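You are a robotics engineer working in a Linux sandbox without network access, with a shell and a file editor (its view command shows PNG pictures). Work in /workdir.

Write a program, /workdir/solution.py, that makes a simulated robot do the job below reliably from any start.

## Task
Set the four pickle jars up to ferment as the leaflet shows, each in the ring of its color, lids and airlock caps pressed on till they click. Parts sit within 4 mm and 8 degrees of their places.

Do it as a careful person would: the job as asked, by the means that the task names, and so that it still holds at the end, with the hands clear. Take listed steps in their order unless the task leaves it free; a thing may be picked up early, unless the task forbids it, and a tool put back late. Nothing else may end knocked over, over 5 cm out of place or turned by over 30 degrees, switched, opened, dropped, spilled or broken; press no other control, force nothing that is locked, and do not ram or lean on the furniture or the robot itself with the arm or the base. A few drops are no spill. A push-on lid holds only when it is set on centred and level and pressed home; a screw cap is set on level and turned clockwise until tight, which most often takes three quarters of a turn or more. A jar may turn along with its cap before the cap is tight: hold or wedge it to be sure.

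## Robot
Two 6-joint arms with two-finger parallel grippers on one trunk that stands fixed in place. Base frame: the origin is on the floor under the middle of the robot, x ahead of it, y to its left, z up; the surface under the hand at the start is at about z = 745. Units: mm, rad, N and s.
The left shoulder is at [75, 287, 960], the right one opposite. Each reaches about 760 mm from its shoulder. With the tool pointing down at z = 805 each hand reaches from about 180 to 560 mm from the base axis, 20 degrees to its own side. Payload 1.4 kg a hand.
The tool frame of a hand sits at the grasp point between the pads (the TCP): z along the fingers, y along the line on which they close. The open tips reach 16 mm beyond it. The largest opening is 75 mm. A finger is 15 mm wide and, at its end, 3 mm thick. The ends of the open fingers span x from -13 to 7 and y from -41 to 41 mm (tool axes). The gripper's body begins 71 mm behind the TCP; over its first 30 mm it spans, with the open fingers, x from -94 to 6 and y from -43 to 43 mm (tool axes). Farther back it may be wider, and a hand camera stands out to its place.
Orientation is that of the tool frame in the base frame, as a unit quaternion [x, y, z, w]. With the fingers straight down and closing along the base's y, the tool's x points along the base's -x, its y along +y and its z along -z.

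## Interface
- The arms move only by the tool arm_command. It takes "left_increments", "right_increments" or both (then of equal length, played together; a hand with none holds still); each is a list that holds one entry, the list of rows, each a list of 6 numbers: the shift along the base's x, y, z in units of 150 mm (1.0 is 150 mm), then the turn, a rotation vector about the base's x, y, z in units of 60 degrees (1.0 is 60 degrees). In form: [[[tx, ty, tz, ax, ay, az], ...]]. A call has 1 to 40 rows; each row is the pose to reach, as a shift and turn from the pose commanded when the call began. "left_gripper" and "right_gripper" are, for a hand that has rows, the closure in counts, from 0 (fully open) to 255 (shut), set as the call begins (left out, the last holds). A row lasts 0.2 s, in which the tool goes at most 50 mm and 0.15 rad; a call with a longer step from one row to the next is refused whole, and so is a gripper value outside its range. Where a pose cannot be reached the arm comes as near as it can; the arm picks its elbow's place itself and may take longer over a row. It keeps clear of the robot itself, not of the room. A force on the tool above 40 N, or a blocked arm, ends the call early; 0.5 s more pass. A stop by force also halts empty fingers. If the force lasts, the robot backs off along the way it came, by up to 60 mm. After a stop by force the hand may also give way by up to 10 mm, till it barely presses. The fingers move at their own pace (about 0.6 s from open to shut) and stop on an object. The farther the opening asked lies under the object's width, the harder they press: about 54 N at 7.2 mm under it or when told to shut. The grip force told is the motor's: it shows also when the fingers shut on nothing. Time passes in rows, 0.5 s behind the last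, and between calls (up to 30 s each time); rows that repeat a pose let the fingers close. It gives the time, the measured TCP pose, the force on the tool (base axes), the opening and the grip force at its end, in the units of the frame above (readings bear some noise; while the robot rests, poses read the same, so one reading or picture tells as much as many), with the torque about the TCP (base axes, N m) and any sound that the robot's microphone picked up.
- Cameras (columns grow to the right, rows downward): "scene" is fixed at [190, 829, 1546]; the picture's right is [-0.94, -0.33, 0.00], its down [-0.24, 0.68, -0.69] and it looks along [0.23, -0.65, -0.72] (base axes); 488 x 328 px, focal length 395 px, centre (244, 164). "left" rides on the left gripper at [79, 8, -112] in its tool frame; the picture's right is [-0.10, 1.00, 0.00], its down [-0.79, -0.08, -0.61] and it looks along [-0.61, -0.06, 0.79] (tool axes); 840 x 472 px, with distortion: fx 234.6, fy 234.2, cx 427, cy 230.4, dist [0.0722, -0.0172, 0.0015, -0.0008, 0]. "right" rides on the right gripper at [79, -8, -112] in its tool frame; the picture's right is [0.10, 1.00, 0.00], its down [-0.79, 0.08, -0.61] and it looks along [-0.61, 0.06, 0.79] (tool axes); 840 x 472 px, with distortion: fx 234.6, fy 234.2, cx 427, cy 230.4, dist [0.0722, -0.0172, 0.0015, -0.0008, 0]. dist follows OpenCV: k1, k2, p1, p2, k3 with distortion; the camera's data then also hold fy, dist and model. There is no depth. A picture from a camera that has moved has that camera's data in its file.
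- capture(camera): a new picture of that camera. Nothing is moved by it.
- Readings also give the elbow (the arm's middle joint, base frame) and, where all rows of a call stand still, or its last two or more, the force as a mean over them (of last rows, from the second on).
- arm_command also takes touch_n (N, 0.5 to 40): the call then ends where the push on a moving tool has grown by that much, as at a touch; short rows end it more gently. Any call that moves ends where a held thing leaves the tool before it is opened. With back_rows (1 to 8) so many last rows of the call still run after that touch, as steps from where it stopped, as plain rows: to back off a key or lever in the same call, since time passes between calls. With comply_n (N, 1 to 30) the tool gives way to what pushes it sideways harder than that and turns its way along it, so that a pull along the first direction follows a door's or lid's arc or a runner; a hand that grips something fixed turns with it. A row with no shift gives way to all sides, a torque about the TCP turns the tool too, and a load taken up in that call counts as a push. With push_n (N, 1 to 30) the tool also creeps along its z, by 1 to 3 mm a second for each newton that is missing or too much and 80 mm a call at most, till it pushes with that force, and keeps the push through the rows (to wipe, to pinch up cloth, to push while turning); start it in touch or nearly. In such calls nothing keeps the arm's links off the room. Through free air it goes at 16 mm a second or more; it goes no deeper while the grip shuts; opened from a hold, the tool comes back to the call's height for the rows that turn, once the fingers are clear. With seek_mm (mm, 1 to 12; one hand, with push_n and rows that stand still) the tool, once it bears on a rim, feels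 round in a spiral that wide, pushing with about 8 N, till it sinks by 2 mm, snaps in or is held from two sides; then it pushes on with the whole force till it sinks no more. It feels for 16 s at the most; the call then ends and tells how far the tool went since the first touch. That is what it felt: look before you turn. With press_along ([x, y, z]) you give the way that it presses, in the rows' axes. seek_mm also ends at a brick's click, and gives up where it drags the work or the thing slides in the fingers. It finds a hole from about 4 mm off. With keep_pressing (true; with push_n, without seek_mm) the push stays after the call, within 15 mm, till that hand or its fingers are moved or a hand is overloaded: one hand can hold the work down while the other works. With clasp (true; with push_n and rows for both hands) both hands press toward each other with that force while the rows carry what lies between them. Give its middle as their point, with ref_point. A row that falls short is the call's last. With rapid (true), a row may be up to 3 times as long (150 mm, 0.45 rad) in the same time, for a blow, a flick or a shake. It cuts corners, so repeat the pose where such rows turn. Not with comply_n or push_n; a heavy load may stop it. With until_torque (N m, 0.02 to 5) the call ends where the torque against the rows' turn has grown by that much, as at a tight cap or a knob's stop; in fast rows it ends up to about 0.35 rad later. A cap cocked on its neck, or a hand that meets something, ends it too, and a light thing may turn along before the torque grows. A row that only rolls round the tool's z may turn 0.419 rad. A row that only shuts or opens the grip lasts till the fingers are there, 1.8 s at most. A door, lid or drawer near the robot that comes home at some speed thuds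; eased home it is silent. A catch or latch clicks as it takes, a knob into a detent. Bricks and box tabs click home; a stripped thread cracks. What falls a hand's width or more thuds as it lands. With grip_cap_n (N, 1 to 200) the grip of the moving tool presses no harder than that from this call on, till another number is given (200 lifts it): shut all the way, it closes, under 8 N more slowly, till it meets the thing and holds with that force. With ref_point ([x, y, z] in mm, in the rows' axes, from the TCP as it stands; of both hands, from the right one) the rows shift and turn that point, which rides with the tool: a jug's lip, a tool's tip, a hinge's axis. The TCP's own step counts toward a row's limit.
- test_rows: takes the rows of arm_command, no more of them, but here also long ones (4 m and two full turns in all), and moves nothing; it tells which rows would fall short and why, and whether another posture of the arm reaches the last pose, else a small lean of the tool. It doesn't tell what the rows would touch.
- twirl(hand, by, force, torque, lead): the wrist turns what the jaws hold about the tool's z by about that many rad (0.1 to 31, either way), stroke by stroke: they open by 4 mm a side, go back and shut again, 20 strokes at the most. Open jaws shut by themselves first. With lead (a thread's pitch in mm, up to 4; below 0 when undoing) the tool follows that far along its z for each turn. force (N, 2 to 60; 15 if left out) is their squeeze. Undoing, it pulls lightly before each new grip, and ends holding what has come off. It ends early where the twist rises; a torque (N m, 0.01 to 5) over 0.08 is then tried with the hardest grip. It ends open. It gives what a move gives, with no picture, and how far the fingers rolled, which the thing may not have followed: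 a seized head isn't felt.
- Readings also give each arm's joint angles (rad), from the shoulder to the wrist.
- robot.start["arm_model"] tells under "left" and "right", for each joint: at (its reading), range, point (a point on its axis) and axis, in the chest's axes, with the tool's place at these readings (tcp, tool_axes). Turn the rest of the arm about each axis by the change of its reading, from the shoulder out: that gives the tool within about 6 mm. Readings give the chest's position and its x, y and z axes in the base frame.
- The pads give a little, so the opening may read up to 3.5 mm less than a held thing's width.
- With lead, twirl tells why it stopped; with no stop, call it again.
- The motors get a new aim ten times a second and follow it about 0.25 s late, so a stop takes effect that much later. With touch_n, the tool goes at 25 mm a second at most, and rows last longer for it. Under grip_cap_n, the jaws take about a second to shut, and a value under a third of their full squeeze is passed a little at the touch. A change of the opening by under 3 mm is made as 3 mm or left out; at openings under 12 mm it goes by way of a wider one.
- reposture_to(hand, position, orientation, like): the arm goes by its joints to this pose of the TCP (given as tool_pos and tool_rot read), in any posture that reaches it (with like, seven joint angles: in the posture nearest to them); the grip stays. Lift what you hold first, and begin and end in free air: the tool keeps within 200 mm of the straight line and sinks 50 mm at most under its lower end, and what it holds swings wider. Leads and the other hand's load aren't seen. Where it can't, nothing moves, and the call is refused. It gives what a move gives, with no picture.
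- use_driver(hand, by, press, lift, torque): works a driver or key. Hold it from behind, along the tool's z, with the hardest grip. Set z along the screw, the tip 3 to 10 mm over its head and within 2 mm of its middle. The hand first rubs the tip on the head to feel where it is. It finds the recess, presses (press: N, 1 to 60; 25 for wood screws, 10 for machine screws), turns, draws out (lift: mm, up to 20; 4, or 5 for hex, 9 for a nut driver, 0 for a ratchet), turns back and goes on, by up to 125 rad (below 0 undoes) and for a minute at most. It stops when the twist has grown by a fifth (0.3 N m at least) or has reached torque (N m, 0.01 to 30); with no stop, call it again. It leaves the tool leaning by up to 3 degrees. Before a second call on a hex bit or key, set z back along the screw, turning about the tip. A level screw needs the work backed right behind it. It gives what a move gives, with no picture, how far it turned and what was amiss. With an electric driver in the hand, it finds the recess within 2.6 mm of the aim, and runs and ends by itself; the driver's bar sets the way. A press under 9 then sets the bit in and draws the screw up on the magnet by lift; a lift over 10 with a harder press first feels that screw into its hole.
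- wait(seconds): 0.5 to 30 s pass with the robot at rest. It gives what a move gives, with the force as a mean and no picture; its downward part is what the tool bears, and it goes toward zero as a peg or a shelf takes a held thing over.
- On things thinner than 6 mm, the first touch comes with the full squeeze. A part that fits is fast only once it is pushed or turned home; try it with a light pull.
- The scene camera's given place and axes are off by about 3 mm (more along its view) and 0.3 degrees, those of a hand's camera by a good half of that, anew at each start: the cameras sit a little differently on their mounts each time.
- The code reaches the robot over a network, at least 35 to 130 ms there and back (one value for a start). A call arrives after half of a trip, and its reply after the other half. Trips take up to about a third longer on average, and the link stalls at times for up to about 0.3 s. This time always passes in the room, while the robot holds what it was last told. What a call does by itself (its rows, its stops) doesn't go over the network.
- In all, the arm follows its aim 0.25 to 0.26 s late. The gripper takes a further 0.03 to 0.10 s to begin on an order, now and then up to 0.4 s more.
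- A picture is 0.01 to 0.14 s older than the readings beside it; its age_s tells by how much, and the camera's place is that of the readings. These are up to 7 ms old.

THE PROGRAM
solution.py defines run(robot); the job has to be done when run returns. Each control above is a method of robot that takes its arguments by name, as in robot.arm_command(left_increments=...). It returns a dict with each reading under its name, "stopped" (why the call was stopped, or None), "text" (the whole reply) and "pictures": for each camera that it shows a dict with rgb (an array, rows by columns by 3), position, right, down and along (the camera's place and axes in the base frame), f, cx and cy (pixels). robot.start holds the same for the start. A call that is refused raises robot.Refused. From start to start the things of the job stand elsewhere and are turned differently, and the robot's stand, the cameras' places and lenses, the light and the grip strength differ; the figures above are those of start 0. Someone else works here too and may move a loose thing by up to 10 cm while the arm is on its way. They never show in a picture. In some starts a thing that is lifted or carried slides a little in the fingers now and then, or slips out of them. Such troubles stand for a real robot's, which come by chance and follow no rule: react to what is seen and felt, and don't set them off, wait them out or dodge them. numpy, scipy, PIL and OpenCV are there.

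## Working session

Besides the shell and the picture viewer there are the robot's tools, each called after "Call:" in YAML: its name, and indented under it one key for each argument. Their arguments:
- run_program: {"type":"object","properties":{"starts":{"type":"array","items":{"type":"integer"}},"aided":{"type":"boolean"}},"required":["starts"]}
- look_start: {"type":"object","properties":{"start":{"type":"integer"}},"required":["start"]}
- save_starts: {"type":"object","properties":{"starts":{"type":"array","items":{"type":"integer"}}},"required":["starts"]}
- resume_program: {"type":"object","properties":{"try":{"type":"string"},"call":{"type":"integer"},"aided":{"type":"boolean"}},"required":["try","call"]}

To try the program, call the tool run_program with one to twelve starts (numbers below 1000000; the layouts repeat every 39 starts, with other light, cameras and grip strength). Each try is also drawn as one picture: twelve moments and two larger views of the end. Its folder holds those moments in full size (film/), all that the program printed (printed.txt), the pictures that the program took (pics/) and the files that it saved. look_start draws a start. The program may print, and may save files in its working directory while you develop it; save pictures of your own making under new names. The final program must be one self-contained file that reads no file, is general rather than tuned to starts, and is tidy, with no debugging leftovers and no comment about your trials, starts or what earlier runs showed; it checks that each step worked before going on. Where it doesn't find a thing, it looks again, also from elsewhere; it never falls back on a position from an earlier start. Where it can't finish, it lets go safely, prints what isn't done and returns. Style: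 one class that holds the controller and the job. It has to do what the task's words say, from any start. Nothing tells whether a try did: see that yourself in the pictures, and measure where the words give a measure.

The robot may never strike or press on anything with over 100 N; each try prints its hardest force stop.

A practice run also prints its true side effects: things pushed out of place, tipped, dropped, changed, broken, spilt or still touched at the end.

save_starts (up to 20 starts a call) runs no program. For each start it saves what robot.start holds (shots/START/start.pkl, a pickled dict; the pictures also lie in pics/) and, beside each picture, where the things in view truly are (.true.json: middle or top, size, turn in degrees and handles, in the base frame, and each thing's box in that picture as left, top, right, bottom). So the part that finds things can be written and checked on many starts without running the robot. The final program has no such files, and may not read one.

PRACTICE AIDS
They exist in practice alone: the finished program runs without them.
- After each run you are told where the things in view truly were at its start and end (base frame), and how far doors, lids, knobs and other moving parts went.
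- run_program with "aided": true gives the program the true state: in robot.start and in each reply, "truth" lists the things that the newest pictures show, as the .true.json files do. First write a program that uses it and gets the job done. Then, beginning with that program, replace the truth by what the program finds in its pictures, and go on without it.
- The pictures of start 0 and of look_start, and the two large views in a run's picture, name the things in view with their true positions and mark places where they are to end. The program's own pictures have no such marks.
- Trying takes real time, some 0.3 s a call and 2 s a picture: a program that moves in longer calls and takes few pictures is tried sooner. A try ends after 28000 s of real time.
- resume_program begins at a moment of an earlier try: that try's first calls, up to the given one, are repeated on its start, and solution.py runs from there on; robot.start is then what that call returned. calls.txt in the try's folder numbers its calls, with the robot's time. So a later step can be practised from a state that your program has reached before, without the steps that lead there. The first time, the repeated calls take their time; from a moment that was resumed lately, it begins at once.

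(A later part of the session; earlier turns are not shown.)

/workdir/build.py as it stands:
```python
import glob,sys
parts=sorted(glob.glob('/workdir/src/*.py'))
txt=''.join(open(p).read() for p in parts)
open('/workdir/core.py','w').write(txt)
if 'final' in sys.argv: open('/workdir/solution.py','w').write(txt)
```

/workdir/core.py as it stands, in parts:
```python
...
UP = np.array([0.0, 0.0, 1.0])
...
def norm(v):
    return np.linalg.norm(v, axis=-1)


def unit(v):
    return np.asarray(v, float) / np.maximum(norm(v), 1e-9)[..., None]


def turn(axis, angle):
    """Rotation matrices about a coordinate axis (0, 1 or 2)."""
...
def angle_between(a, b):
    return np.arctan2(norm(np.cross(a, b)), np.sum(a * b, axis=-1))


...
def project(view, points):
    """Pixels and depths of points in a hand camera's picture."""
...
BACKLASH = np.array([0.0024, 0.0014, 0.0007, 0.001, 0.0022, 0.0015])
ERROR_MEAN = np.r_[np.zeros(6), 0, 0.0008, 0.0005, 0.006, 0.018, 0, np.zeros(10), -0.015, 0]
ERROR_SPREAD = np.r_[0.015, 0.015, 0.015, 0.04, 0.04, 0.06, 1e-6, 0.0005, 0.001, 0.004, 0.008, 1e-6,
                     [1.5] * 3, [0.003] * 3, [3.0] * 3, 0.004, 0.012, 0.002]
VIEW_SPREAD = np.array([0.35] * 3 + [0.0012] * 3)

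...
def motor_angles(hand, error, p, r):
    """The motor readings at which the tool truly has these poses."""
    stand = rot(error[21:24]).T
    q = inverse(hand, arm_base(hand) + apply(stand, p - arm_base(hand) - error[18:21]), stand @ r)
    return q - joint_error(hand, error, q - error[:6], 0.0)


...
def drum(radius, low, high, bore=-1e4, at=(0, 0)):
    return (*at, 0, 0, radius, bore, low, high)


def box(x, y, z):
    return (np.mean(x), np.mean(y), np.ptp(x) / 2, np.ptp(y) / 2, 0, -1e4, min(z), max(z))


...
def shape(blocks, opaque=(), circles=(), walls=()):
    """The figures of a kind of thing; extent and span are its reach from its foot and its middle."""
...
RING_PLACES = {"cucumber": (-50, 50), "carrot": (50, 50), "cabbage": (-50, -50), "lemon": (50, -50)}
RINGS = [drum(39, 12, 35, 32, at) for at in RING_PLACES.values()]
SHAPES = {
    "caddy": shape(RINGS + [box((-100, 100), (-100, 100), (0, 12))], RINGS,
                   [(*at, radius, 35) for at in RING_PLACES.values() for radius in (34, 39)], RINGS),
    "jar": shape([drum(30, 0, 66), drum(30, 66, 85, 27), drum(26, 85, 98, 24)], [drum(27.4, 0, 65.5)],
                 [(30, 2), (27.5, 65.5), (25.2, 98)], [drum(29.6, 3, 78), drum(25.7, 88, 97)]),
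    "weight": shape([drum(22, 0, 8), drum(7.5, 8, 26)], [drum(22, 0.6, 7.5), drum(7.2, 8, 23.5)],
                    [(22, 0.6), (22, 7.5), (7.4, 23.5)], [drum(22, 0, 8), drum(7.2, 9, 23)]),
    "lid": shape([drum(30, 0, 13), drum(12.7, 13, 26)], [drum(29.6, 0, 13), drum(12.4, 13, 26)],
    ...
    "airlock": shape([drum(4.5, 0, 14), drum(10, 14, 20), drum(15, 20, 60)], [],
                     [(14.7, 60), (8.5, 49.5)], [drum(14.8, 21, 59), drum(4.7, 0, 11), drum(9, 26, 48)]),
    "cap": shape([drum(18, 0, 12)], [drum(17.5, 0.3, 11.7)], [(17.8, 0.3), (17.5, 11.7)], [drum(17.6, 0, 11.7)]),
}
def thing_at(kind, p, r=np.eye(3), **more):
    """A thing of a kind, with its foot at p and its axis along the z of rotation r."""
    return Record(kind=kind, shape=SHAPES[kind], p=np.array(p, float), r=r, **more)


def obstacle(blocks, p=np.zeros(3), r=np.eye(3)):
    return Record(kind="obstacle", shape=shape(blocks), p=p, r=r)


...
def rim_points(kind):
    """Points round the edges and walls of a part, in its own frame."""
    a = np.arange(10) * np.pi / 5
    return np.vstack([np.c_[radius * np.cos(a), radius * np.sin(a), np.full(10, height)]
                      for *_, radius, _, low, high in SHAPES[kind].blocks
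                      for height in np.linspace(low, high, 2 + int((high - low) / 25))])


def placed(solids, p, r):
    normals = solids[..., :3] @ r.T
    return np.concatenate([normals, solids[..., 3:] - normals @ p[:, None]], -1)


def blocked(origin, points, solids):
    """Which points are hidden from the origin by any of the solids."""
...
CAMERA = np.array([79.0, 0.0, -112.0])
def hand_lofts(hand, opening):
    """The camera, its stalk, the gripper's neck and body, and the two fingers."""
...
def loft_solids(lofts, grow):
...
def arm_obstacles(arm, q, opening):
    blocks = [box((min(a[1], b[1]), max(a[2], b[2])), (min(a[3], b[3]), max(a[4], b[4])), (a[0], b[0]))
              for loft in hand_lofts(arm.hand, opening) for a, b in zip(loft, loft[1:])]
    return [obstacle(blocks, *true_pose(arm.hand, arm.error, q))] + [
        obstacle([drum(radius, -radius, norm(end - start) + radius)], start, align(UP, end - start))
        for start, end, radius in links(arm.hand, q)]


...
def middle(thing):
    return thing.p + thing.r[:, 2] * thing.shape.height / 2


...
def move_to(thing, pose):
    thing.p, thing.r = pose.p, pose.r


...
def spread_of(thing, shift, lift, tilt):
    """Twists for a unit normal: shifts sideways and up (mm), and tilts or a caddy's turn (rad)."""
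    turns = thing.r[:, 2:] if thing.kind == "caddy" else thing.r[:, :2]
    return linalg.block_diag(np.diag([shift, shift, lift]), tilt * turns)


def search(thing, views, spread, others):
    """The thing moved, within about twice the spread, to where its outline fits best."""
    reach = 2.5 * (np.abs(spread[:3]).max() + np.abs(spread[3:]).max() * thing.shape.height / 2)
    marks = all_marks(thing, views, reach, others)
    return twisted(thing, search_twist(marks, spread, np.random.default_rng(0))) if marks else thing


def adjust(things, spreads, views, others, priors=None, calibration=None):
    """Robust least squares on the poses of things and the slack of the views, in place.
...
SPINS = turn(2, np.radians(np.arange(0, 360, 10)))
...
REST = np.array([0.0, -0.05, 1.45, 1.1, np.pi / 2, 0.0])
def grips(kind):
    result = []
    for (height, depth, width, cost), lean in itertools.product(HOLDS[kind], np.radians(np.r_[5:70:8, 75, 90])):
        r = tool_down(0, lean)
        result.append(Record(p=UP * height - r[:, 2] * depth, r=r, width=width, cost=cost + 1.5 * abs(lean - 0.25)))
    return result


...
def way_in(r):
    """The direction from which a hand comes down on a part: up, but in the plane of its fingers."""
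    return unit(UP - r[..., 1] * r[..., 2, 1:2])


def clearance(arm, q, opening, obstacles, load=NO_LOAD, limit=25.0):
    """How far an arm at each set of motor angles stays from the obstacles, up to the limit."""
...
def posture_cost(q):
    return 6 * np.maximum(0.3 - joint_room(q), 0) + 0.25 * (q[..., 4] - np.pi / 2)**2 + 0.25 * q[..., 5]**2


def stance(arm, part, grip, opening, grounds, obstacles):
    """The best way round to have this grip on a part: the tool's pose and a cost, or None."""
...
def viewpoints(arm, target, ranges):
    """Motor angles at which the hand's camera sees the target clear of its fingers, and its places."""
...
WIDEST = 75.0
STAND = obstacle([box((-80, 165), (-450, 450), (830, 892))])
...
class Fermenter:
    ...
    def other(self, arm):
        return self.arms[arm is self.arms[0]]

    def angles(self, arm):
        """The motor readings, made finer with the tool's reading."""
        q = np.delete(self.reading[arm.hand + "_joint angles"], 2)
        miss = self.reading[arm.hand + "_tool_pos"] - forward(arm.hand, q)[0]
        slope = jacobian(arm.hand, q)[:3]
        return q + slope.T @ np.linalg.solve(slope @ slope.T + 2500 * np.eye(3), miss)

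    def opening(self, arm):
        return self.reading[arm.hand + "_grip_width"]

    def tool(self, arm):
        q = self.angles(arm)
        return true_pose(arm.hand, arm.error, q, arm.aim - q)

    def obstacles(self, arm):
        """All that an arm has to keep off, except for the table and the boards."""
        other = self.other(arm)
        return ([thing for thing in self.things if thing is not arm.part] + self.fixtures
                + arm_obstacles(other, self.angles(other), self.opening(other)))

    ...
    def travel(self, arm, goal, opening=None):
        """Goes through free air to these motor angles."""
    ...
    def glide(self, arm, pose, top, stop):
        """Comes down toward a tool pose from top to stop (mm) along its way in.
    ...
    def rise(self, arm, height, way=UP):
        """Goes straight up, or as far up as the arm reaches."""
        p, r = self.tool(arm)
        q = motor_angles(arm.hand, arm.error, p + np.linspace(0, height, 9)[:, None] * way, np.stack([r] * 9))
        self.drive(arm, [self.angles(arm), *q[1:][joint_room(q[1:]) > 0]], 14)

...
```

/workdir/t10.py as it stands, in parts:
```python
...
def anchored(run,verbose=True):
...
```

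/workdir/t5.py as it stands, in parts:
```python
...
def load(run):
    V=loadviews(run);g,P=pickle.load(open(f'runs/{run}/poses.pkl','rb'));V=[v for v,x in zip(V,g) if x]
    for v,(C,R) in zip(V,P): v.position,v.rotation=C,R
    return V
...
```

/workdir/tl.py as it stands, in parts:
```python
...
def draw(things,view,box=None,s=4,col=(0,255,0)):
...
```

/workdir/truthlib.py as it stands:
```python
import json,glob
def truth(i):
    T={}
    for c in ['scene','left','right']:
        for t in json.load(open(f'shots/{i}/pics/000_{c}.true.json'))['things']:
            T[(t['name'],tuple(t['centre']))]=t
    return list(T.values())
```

```bash
cd /workdir && export OMP_NUM_THREADS=1 && python3 - <<'E'
s=open('src/30_shapes.py').read()
s=s.replace("drum(39, 12, 35, 32, at)","drum(38.8, 15, 35, 32, at)").replace("(-100, 100), (0, 12))","(-100, 100), (0, 15))").replace("[(*at, radius, 35) for at in RING_PLACES.values() for radius in (34, 39)]","[(*at, 38.8, height) for at in RING_PLACES.values() for height in (15.2, 35)]")
s=s.replace("(25.2, 98)], [drum(29.6, 3, 78)","(25.5, 98)], [drum(29.5, 3, 78)")
s=s.replace("[drum(22, 0.6, 7.5), drum(7.2, 8, 23.5)]","[drum(21.7, 0.4, 7.7), drum(7.3, 8, 23.3)]").replace("[(22, 0.6), (22, 7.5), (7.4, 23.5)], [drum(22, 0, 8), drum(7.2, 9, 23)]","[(21.7, 0.4), (21.8, 7.7), (7.6, 23.3)], [drum(21.8, 0, 8), drum(7.3, 9, 23)]")
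s=s.replace("(8.5, 49.5)","(8.9, 49.3)").replace("[drum(17.5, 0.3, 11.7)], [(17.8, 0.3), (17.5, 11.7)]","[drum(17.5, 0.6, 11.4)], [(17.7, 0.6), (17.5, 11.4)]")
open('src/30_shapes.py','w').write(s)
s=open('src/20_calib.py').read()
a=s.index('ERROR_MEAN =');b=s.index('VIEW_SPREAD =')
s=s[:a]+'''ERROR_MEAN = np.r_[0, 0.003, 0.006, 0.005, 0, 0, 0, 0.0008, 0, 0.005, 0.015, 0,
                   -0.7, 0.3, -1.5, 0, 0, 0, 0, 0, -4, 0, -0.02, 0]
ERROR_SPREAD = np.r_[0.018, 0.009, 0.011, 0.04, 0.03, 0.05, 1e-6, 0.0005, 0.0008, 0.003, 0.007, 1e-6,
                     1.5, 1.3, 1.8, 0.003, 0.003, 0.001, 1.2, 0.7, 2.5, 0.004, 0.009, 0.001]
'''+s[b:]
open('src/20_calib.py','w').write(s)
E
python3 build.py; rm runs/012*/cal.pkl; (python3 t10.py 012_start25 012_start32 012_start23 012_start33 012_start14 > o1.txt 2>&1 &  python3 t10.py 012_start20 012_start22 012_start26 012_start38 012_start4 > o2.txt 2>&1; wait); cat o1.txt o2.txt | grep -E "shift|caddy"
cat > exp.py <<'E'
from core import *
import pickle,time,copy
np.set_printoptions(precision=1,suppress=True,linewidth=200)
class X(Fermenter):
    def setup(s,f):
        err,F=pickle.load(open(f,'rb'))
        for a in s.arms: a.error=err[a.hand]
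        for t in F: t.shape=SHAPES[t.kind]
        s.things=F;s.grounds=[obstacle([box((150,1100),(-900,900),(700,755))])];s.fixtures=[STAND,obstacle([box((0,300),(-250,250),(-100,400))],np.array([655,-30,745.]),turn(1,np.radians(31)))]
        s.log=[];s.n=0
    def send(s,arm,aims,opening=None,**k):
        try: super().send(arm,aims,opening,**k)
        finally:
            s.log.append(dict(h=arm.hand,aim=arm.aim,r=s.reading))
            ex={k:v for k,v in s.reading.items() if not k.startswith(('left','right','chest')) and k not in('text','truth','pictures','time_s') and v}
            if ex: print('EXTRA',ex)
    def capture(s,arm):
        v=super().capture(arm);s.log.append(dict(view={k:x for k,x in vars(v).items() if k!='smooth'}));return v
    def tr(s):
        r=s.robot.capture(camera='scene');return r.get('truth')
    def show(s,name,views,things):
        from tl import draw
        cv2.imwrite(name+'.png',np.hstack([draw(things,v,(project(v,things[0].p)[0],70),480) for v in views]))
    def plan(s,arm,part,goal,drop=0):
        best=None;obs=s.obstacles(arm)
        for g in sorted(grips(part.kind),key=lambda g:g.cost):
            if best and g.cost>best.cost: break
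            o=min(g.width+16,WIDEST)
            a=stance(arm,part,g,o,s.grounds,obs)
            b=a and stance(arm,goal,g,min(g.width+6,75),s.grounds,[t for t in obs if t is not part])
            if b and (not best or g.cost+a.cost+b.cost<best.cost): best=Record(grip=g,pick=a,place=b,opening=o,cost=g.cost+a.cost+b.cost)
        print('plan',part.kind,'lean %.0f cost %.2f gaps %.1f %.1f'%(np.degrees(np.arccos(-best.grip.r[2,2])),best.cost,best.pick.gap,best.place.gap));return best
    def pick(s,arm,part,plan,force=200):
        pose=plan.pick;way=way_in(pose.r)
        clear=((rim_points(part.kind)@part.r.T+part.p-pose.p)@way).max()-(pose.r[:,2]*16)@way+4
        top=clear+30
        s.travel(arm,motor_angles(arm.hand,arm.error,pose.p+way*top,pose.r),plan.opening)
        arm.trim=arm.trim*0;e=s.glide(arm,pose,top,clear+6);arm.trim=arm.trim+e
        v=s.capture(arm);old=copy.copy(part)
        move_to(part,search(part,[v],spread_of(part,2,.5,.02),[t for t in s.things if t is not part]));S=adjust([part],[spread_of(part,2,.5,.02)],[v],s.things,[old])
        print(' hover res',e*1e3,'moved',part.p-old.p,np.round(S,2))
        pose.p=pose.p+middle(part)-middle(old)
        e=s.glide(arm,pose,top,0);print(' at grasp',s.tool(arm)[0]-pose.p)
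        s.send(arm,[arm.aim],0,grip_cap_n=force);print(' width',s.opening(arm),s.reading[arm.hand+'_finger_force'])
        p,r=s.tool(arm);arm.part=part;arm.grip=Record(p=part.r.T@(p-part.p),r=part.r.T@r,width=plan.grip.width)
        s.rise(arm,50,way);print(' lifted',s.opening(arm),s.reading[arm.hand+'_ft_force'])
    def carry(s,arm):
        p,r=s.tool(arm);arm.part.r=r@arm.grip.r.T;arm.part.p=p-arm.part.r@arm.grip.p
    def watch(s,arm,goal,pose):
        o=s.other(arm);q,eye=viewpoints(o,goal.p+[0,0,5],[200,240,290])
        qa=motor_angles(arm.hand,arm.error,pose.p+np.array([0,40,90])[:,None]*UP,np.stack([pose.r]*3))
        obs=[t for t in s.things if t is not arm.part]+s.fixtures+s.grounds+sum((arm_obstacles(arm,x,60) for x in qa if np.isfinite(x).all()),[])
        own=unit((pose.p+pose.r@CAMERA-goal.p)[:2]);d=eye-goal.p;el=np.arcsin(d[:,2]/norm(d))
        cost=3*(unit(d[:,:2])@own)**2+norm(d)/120+4*(el-.4)**2+posture_cost(q)*.5
        sol=np.concatenate([placed(loft_solids(hand_lofts(arm.hand,arm.grip.width),2),pose.p+UP*15,pose.r)]+[placed(t.shape.solids,t.p,t.r) for t in s.things if norm((t.p-goal.p)[:2])>30 and t is not arm.part])
        pts=goal.p+rim_points(goal.kind)
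        best=None
        for k in np.argsort(cost)[:120]:
            if best and cost[k]>best[0]: break
            if clearance(o,q[k:k+1],75,obs,limit=30)[0]<29: continue
            c=cost[k]+4*blocked(eye[k],pts,sol).mean()
            if not best or c<best[0]: best=(c,k)
        k=best[1];print(' watch',d[k],best[0]);s.travel(o,q[k])
    def pose_for(s,arm,goal,near):
        r=goal.r@SPINS@arm.grip.r;k=np.argmax(np.einsum('nij,ij->n',r,near.r));return Record(p=goal.p+goal.r@SPINS[k]@arm.grip.p,r=r[k])
    def hover(s,arm,goal,base,pose,gap,name):
        part=arm.part;rel=goal.p-base.p
        s.watch(arm,goal,pose);top=gap+22
        pose=s.pose_for(arm,goal,pose)
        s.travel(arm,motor_angles(arm.hand,arm.error,pose.p+UP*top,pose.r));arm.trim=arm.trim*0
        for it in range(2):
            e=s.glide(arm,pose,top,gap);arm.trim=arm.trim+e;print(' glide miss',s.tool(arm)[0]-pose.p-UP*gap)
            V=[s.capture(a) for a in s.arms];s.carry(arm);old=[copy.copy(part),copy.copy(base)]
            sp=[spread_of(part,2,2,.04),spread_of(base,1.5,.7,.01)]
            for t,x in zip((part,base),sp): move_to(t,search(t,V,x,[u for u in s.things if u is not t]))
            S=adjust([part,base],sp,V,[t for t in s.things if t is not part and t is not base],old)
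            print(' part moved',part.p-old[0].p,'%.1f deg'%np.degrees(angle_between(part.r[:,2],old[0].r[:,2])),'base',base.p-old[1].p,np.round(S,2).ravel())
            s.show(f'{name}{it}',V,[part,base])
            p,r=s.tool(arm);arm.grip.p=part.r.T@(p-part.p);arm.grip.r=part.r.T@r;goal.p=base.p+rel
            print(' off goal',part.p-goal.p,'tilt',np.degrees(part.r[:2,2]))
            pose=s.pose_for(arm,goal,pose)
        return pose,top
    def state(s,arm,tag=''):
        s.carry(arm) if arm.part else 0
        h=arm.hand;print('  ',tag,'tool',s.tool(arm)[0],'pitch %.1f'%np.degrees(np.arccos(-s.tool(arm)[1][2,2])),'F',s.reading[h+'_ft_force'],'lag',(arm.aim-s.angles(arm))*1e3,'w',s.opening(arm))
    def release(s,arm,extra=10):
        s.carry(arm);s.send(arm,[s.angles(arm)],min(arm.grip.width+extra,75));arm.part=None;s.send(arm,[arm.aim]);s.rise(arm,60)
    def truth(s,goal):
        for cam in ('left','right'):
            for t in s.robot.capture(camera=cam).get('truth') or []:
                if norm(np.array(t['centre'][:2])-goal.p[:2])<25: print('   TRUTH',cam,t['name'],t['centre'],t.get('foot_top_z'),t.get('tilt'))
E
python3 - <<'E'
from t10 import *
V,cal,F=anchored('012_start25');pickle.dump((cal.errors,F),open('w25.pkl','wb'));print([(k,t.kind,t.p) for k,t in enumerate(F)])
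E
cat > solution.py <<'E'
import sys; sys.path.insert(0,'/workdir')
from exp import *
def run(robot):
    s=X(robot);s.setup('/workdir/w25.pkl');L,R=s.arms;T=s.things;cad=T[0]
    try:
        s.travel(R,REST);s.travel(L,REST)
        jar=T[10];goal=thing_at('jar',cad.p+cad.r@[50,-50,15])
        pl=s.plan(L,jar,goal);s.pick(L,jar,pl);pose,top=s.hover(L,goal,cad,pl.place,28,'jar')
        s.glide(L,pose,top,4);s.state(L,'4');print(jar.p-goal.p)
        for k in range(4):
            s.send(L,[L.aim+motor_angles('left',L.error,pose.p-UP*3,pose.r)-motor_angles('left',L.error,pose.p,pose.r)]*2);s.state(L)
        s.release(L,15);s.truth(goal);jar.p=goal.p.copy();jar.r=np.eye(3)
        w=T[5];goal=thing_at('weight',jar.p+[0,0,66])
        pl=s.plan(L,w,goal);s.pick(L,w,pl);pose,top=s.hover(L,goal,jar,pl.place,40,'w')
        s.glide(L,pose,top,4);s.state(L,'4');print(w.p-goal.p)
        for k in range(4):
            s.send(L,[L.aim+motor_angles('left',L.error,pose.p-UP*3,pose.r)-motor_angles('left',L.error,pose.p,pose.r)]*2);s.state(L)
        s.release(L,6);s.truth(goal);s.travel(L,REST);s.travel(R,REST)
    finally:
        pickle.dump(s.log,open('log.pkl','wb'));pickle.dump(({a.hand:a.error for a in s.arms},T),open('world.pkl','wb'))
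E
```

```text
caddy [-5.34  1.78  0.84] [ 0.1  -0.06 -0.03]
012_start25 shift [-4.92  1.31  0.06] scale 1.0028 yaw -0.03 res [0.64 1.99 0.67 0.74 2.17 0.43 1.32 1.17 0.52 1.08 0.57 0.86 0.91 0.69 0.95] z 0.26 t 1.2
caddy [-2.12 -9.48 -2.19] [-0.29  0.38 -0.59]
012_start32 shift [-0.79 -9.52  0.06] scale 1.0026 yaw -0.97 res [0.2  1.03 0.55 1.08 0.82 1.84 1.6  1.16 0.78 1.05 0.79 0.99] z 0.24 t 1.0
caddy [-4.01 -1.42 -1.64] [-0.04  0.26  0.14]
012_start23 shift [-3.43 -2.52  0.08] scale 1.0021 yaw -0.12 res [0.33 0.91 0.56 1.11 0.81 0.72 0.76 0.13 0.99 1.33 0.49 0.52] z 0.24 t 1.0
caddy [-0.91 14.45 -1.2 ] [0.04 0.23 1.13]
012_start33 shift [-0.1  15.75  0.08] scale 1.0046 yaw 1.68 res [0.46 2.21 1.18 0.54 3.42 2.55 1.51 1.76 0.82 1.59 0.61 1.25] z 0.32 t 1.0
caddy [-7.13 -7.97  5.33] [-0.15 -0.51 -1.3 ]
012_start14 shift [-7.5  -7.27  0.09] scale 1.0015 yaw -1.09 res [0.45 0.48 1.47 0.14 0.59 0.85 0.4  0.45 0.72 0.56] z 0.38 t 0.9
caddy [-2.48 10.75 -4.06] [-0.26  0.31  0.46]
012_start20 shift [ 1.82 11.3   0.07] scale 1.0032 yaw 0.97 res [0.56 1.89 0.85 2.08 0.87 0.73 1.22 1.73 1.26 1.11 1.05 0.88 1.32 1.35] z 0.29 t 1.1
caddy [  1.43 -12.11  -5.39] [ 0.13  0.64 -1.54]
012_start22 shift [  5.29 -10.37   0.08] scale 1.0029 yaw -1.38 res [0.91 0.41 1.27 0.68 2.09 0.38 1.16 0.49 0.5  1.39 1.09] z 0.32 t 0.9
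caddy [-4.73 17.2   1.83] [-0.6  -0.07  2.04]
012_start26 shift [-6.45 17.89  0.06] scale 1.0027 yaw 2.34 res [0.62 1.55 0.76 1.73 2.17 0.64 1.62 0.91 1.88 0.55 0.43 0.64 0.87] z 0.33 t 1.1
caddy [ -4.85 -16.27   2.84] [-0.07  0.01 -1.98]
012_start38 shift [ -3.88 -16.79   0.06] scale 1.0034 yaw -1.98 res [0.75 1.61 0.31 1.54 1.41 0.54 1.31 2.65 0.86 1.02 0.22 0.8  1.37 0.85 1.23] z 0.29 t 1.4
caddy [ -4.16 -11.53  -0.81] [ 0.1   0.03 -0.77]
012_start4 shift [ -6.15 -10.88   0.07] scale 1.0029 yaw -1.15 res [0.19 1.44 0.43 1.33 1.96 0.49 1.1  0.95 1.09 0.71 0.77 0.54 0.87] z 0.31 t 1.1
caddy [-5.34  1.78  0.84] [ 0.1  -0.06 -0.03]
012_start25 shift [-4.92  1.31  0.06] scale 1.0028 yaw -0.03 res [0.64 1.99 0.67 0.74 2.17 0.43 1.32 1.17 0.52 1.08 0.57 0.86 0.91 0.69 0.95] z 0.26 t 1.2
   support [0.77 0.63 0.74 0.62 0.61 0.79 0.65 0.63 0.74 0.61 0.68 0.78 0.62 0.84 0.82]
   [ -1.4   3.6   0.   20.6   3.6  29.8   0.    0.5  -0.5   4.1  14.6   0.   -2.8  -0.9   0.9  -0.7   1.5   0.1  -0.5   2.   -5.   -1.3 -17.8   0. ]
   [  3.8   1.2  18.8   6.7  17.  100.    0.    1.   -0.1   7.7  11.9   0.   -1.7   1.4  -1.1  -1.7   1.   -0.    0.1  -1.9  -2.8   0.3 -19.8   0. ]
[(0, 'caddy', array([435.05,  50.65, 744.56])), (1, 'jar', array([526.17, 368.  , 754.52])), (2, 'weight', array([384.34, 319.98, 755.28])), (3, 'airlock', array([ 268.76, -401.35,  744.95])), (4, 'jar', array([383.07, 433.48, 754.69])), (5, 'weight', array([380.78, 230.13, 755.57])), (6, 'airlock', array([ 522.85, -381.08,  745.23])), (7, 'jar', array([507.7 , 485.35, 754.88])), (8, 'weight', array([291.8 , 364.64, 755.2 ])), (9, 'airlock', array([ 348.81, -328.74,  755.02])), (10, 'jar', array([550.76, 280.25, 755.26])), (11, 'weight', array([315.49, 289.84, 755.38])), (12, 'airlock', array([ 286.62, -280.5 ,  754.91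])), (13, 'cap', array([ 300.92, -106.33,  754.97])), (14, 'lid', array([ 505.01, -239.69,  754.92]))]
```

Call:
run_program:
  starts: [25]
  aided: true

```text
start 25: the program ran to its end; ended at 86 s after 52 calls; force stops 0; side effects: none; picture: runs/013_start25/film.png
truly, at the start (base frame, mm): fermenting caddy middle [440.0, 50.0, 762.0], turned -90.0 degrees; cucumber pickle jar middle [530.0, 365.0, 804.0], turned -64.0 degrees; pickling weight middle [389.0, 318.0, 768.0], turned 66.0 degrees; airlock middle [274.0, -402.0, 775.0], turned -16.0 degrees; carrot pickle jar middle [388.0, 430.0, 804.0], turned -29.0 degrees; pickling weight middle [386.0, 229.0, 768.0], turned 5.0 degrees; airlock middle [528.0, -381.0, 775.0], turned -1.0 degrees; cabbage pickle jar middle [512.0, 483.0, 804.0], turned 18.0 degrees; pickling weight middle [297.0, 363.0, 768.0], turned 75.0 degrees; airlock middle [354.0, -329.0, 785.0], turned -163.0 degrees; lemon pickle jar middle [555.0, 279.0, 804.0], turned -99.0 degrees; pickling weight middle [321.0, 288.0, 768.0], turned 177.0 degrees; airlock middle [292.0, -281.0, 785.0], turned 9.0 degrees; fermenting lid middle [577.0, -143.0, 764.0], turned -153.0 degrees; airlock cap middle [306.0, -107.0, 761.0], turned 60.0 degrees; fermenting lid middle [510.0, -240.0, 768.0], turned -90.0 degrees
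truly, at the end (base frame, mm): fermenting caddy middle [440.0, 50.0, 762.0], turned -90.0 degrees; cucumber pickle jar middle [530.0, 365.0, 804.0], turned -64.0 degrees; pickling weight middle [389.0, 318.0, 768.0], turned 66.0 degrees; airlock middle [274.0, -402.0, 775.0], turned -16.0 degrees; carrot pickle jar middle [388.0, 430.0, 804.0], turned -29.0 degrees; pickling weight middle [390.0, 0.0, 839.0], turned -24.0 degrees; airlock middle [528.0, -381.0, 775.0], turned -1.0 degrees; cabbage pickle jar middle [512.0, 483.0, 804.0], turned 18.0 degrees; pickling weight middle [297.0, 362.0, 768.0], turned 75.0 degrees; lemon pickle jar middle [390.0, 0.0, 809.0], turned -129.0 degrees; pickling weight middle [321.0, 288.0, 768.0], turned 177.0 degrees; airlock middle [292.0, -281.0, 785.0], turned 9.0 degrees; fermenting lid middle [577.0, -143.0, 764.0], turned -153.0 degrees; airlock cap middle [306.0, -107.0, 761.0], turned 60.0 degrees; fermenting lid middle [510.0, -240.0, 768.0], turned -90.0 degrees; airlock cap middle [355.0, -178.0, 761.0], turned -90.0 degrees
deg base [0.4 0.4 1.1] [  0.6 254.4   0.6 472.3]
 off goal [-2.11  0.64 23.96] tilt [-0.93  1.37]
 glide miss [ 0.16 -1.3   0.41]
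 part moved [-0.03 -0.07  0.3 ] 0.0 deg base [ 0.26 -0.17  0.62] [  0.6  251.68   0.63 471.  ]
 off goal [-0.01 -0.96 28.09] tilt [-0.09 -0.22]
   4 tool [389.16  -1.63 827.84] pitch 12.3 F [0.3, 0.1, 0.2] lag [  5.51   8.22  14.21 -22.99  13.06  11.68] w 59.4
[-0.51 -0.28  4.46]
    tool [388.99  -1.51 825.26] pitch 12.5 F [1.2, 0.4, 3.1] lag [  5.46  11.63   9.84 -20.04  13.11  11.74] w 59.4
    tool [388.85  -1.67 825.08] pitch 12.5 F [0.9, -0.6, 4.5] lag [  4.63  15.21  15.29 -29.32  11.46  11.72] w 59.4
    tool [388.86  -1.66 824.98] pitch 12.5 F [1.3, -1.0, 5.3] lag [  4.7   19.24  20.33 -38.24  11.48  11.79] w 59.4
    tool [388.86  -1.76 824.78] pitch 12.5 F [1.7, -1.0, 7.0] lag [  4.63  22.75  25.91 -47.36  11.54  11.85] w 59.4
   TRUTH left lemon pickle jar [390.0, 0.0, 809.0] [760.0, 858.0] 0
   TRUTH right lemon pickle jar [390.0, 0.0, 809.0] [760.0, 858.0] 0
plan weight lean 13 cost 1.56 gaps 8.2 5.9
 hover res [-1.09 -7.09 -2.53  2.6  -4.17 -4.25] moved [ 1.33 -0.38  0.16] [[ 0.7  90.19]]
 at grasp [0.03 0.46 0.7 ]
 width 14.3 51.2
 lifted 14.3 [0.1, 0.3, -4.6]
 watch [-115.11 -209.3    28.32] 2.4373962925894186
 glide miss [ 0.31 -0.24 -3.66]
 part moved [-0.2   0.06  0.42] 0.7 deg base [-1.1   1.11 -0.72] [  0.55 124.13   0.69 206.36]
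 off goal [ 1.05 -1.14 37.46] tilt [ 0.96 -0.23]
 glide miss [-0.62  0.58  0.22]
 part moved [-0.61  0.54  0.82] 1.8 deg base [-0.13 -0.08 -0.29] [  0.56 120.38   0.68 204.52]
 off goal [-1.16  1.09 41.32] tilt [-0.81 -1.3 ]
   4 tool [384.35   3.57 863.11] pitch 13.3 F [-0.6, 1.2, 1.6] lag [  6.66  18.09  20.58 -23.26  10.71  10.39] w 14.3
[0.26 0.11 4.83]
    tool [384.77   3.09 861.2 ] pitch 13.5 F [0.7, 0.1, 4.8] lag [  6.71  19.74  22.14 -23.43  10.74   8.46] w 14.3
    tool [384.77   3.09 861.09] pitch 13.5 F [1.7, 0.0, 6.4] lag [  6.78  22.82  28.84 -33.1   10.75   8.53] w 14.3
    tool [384.85   2.97 860.9 ] pitch 13.5 F [2.8, -1.8, 7.0] lag [  6.06  25.3   36.2  -42.79   8.69   8.62] w 14.3
    tool [384.95   2.75 860.68] pitch 13.6 F [4.6, -3.9, 9.4] lag [  5.34  28.89  41.56 -50.08   7.01   8.61] w 14.3
   TRUTH left pickling weight [390.0, 0.0, 839.0] [826.0, 852.0] 0
   TRUTH left lemon pickle jar [390.0, 0.0, 809.0] [760.0, 858.0] 0
   TRUTH right pickling weight [390.0, 0.0, 839.0] [826.0, 852.0] 0
   TRUTH right lemon pickle jar [390.0, 0.0, 809.0] [760.0, 858.0] 0
```

```bash
cd /workdir; ls; wc -l src/* exp.py tl.py truthlib.py
```

```text
__pycache__
an1.py
an2.py
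an3.py
an4.py
an5.py
anch.pkl
build.py
core.py
dev.py
exp.py
kin.py
kin0.py
o1.txt
o2.txt
pics
runs
sfm.py
shots
solution.py
src
start0
t1.py
t10.py
t11.py
t12.py
t13.py
t14.py
t2.py
t3.py
t4.py
t5.py
t6.py
t7.py
t8.py
t9.py
tl.py
truthlib.py
v
w25.pkl
   14 src/00_head.py
  132 src/10_geo.py
  156 src/20_calib.py
  174 src/30_shapes.py
  185 src/40_fit.py
   14 src/50_find.py
  116 src/60_plan.py
  147 src/70_control.py
    4 src/99_run.py
   91 exp.py
   52 tl.py
    7 truthlib.py
 1092 total
```

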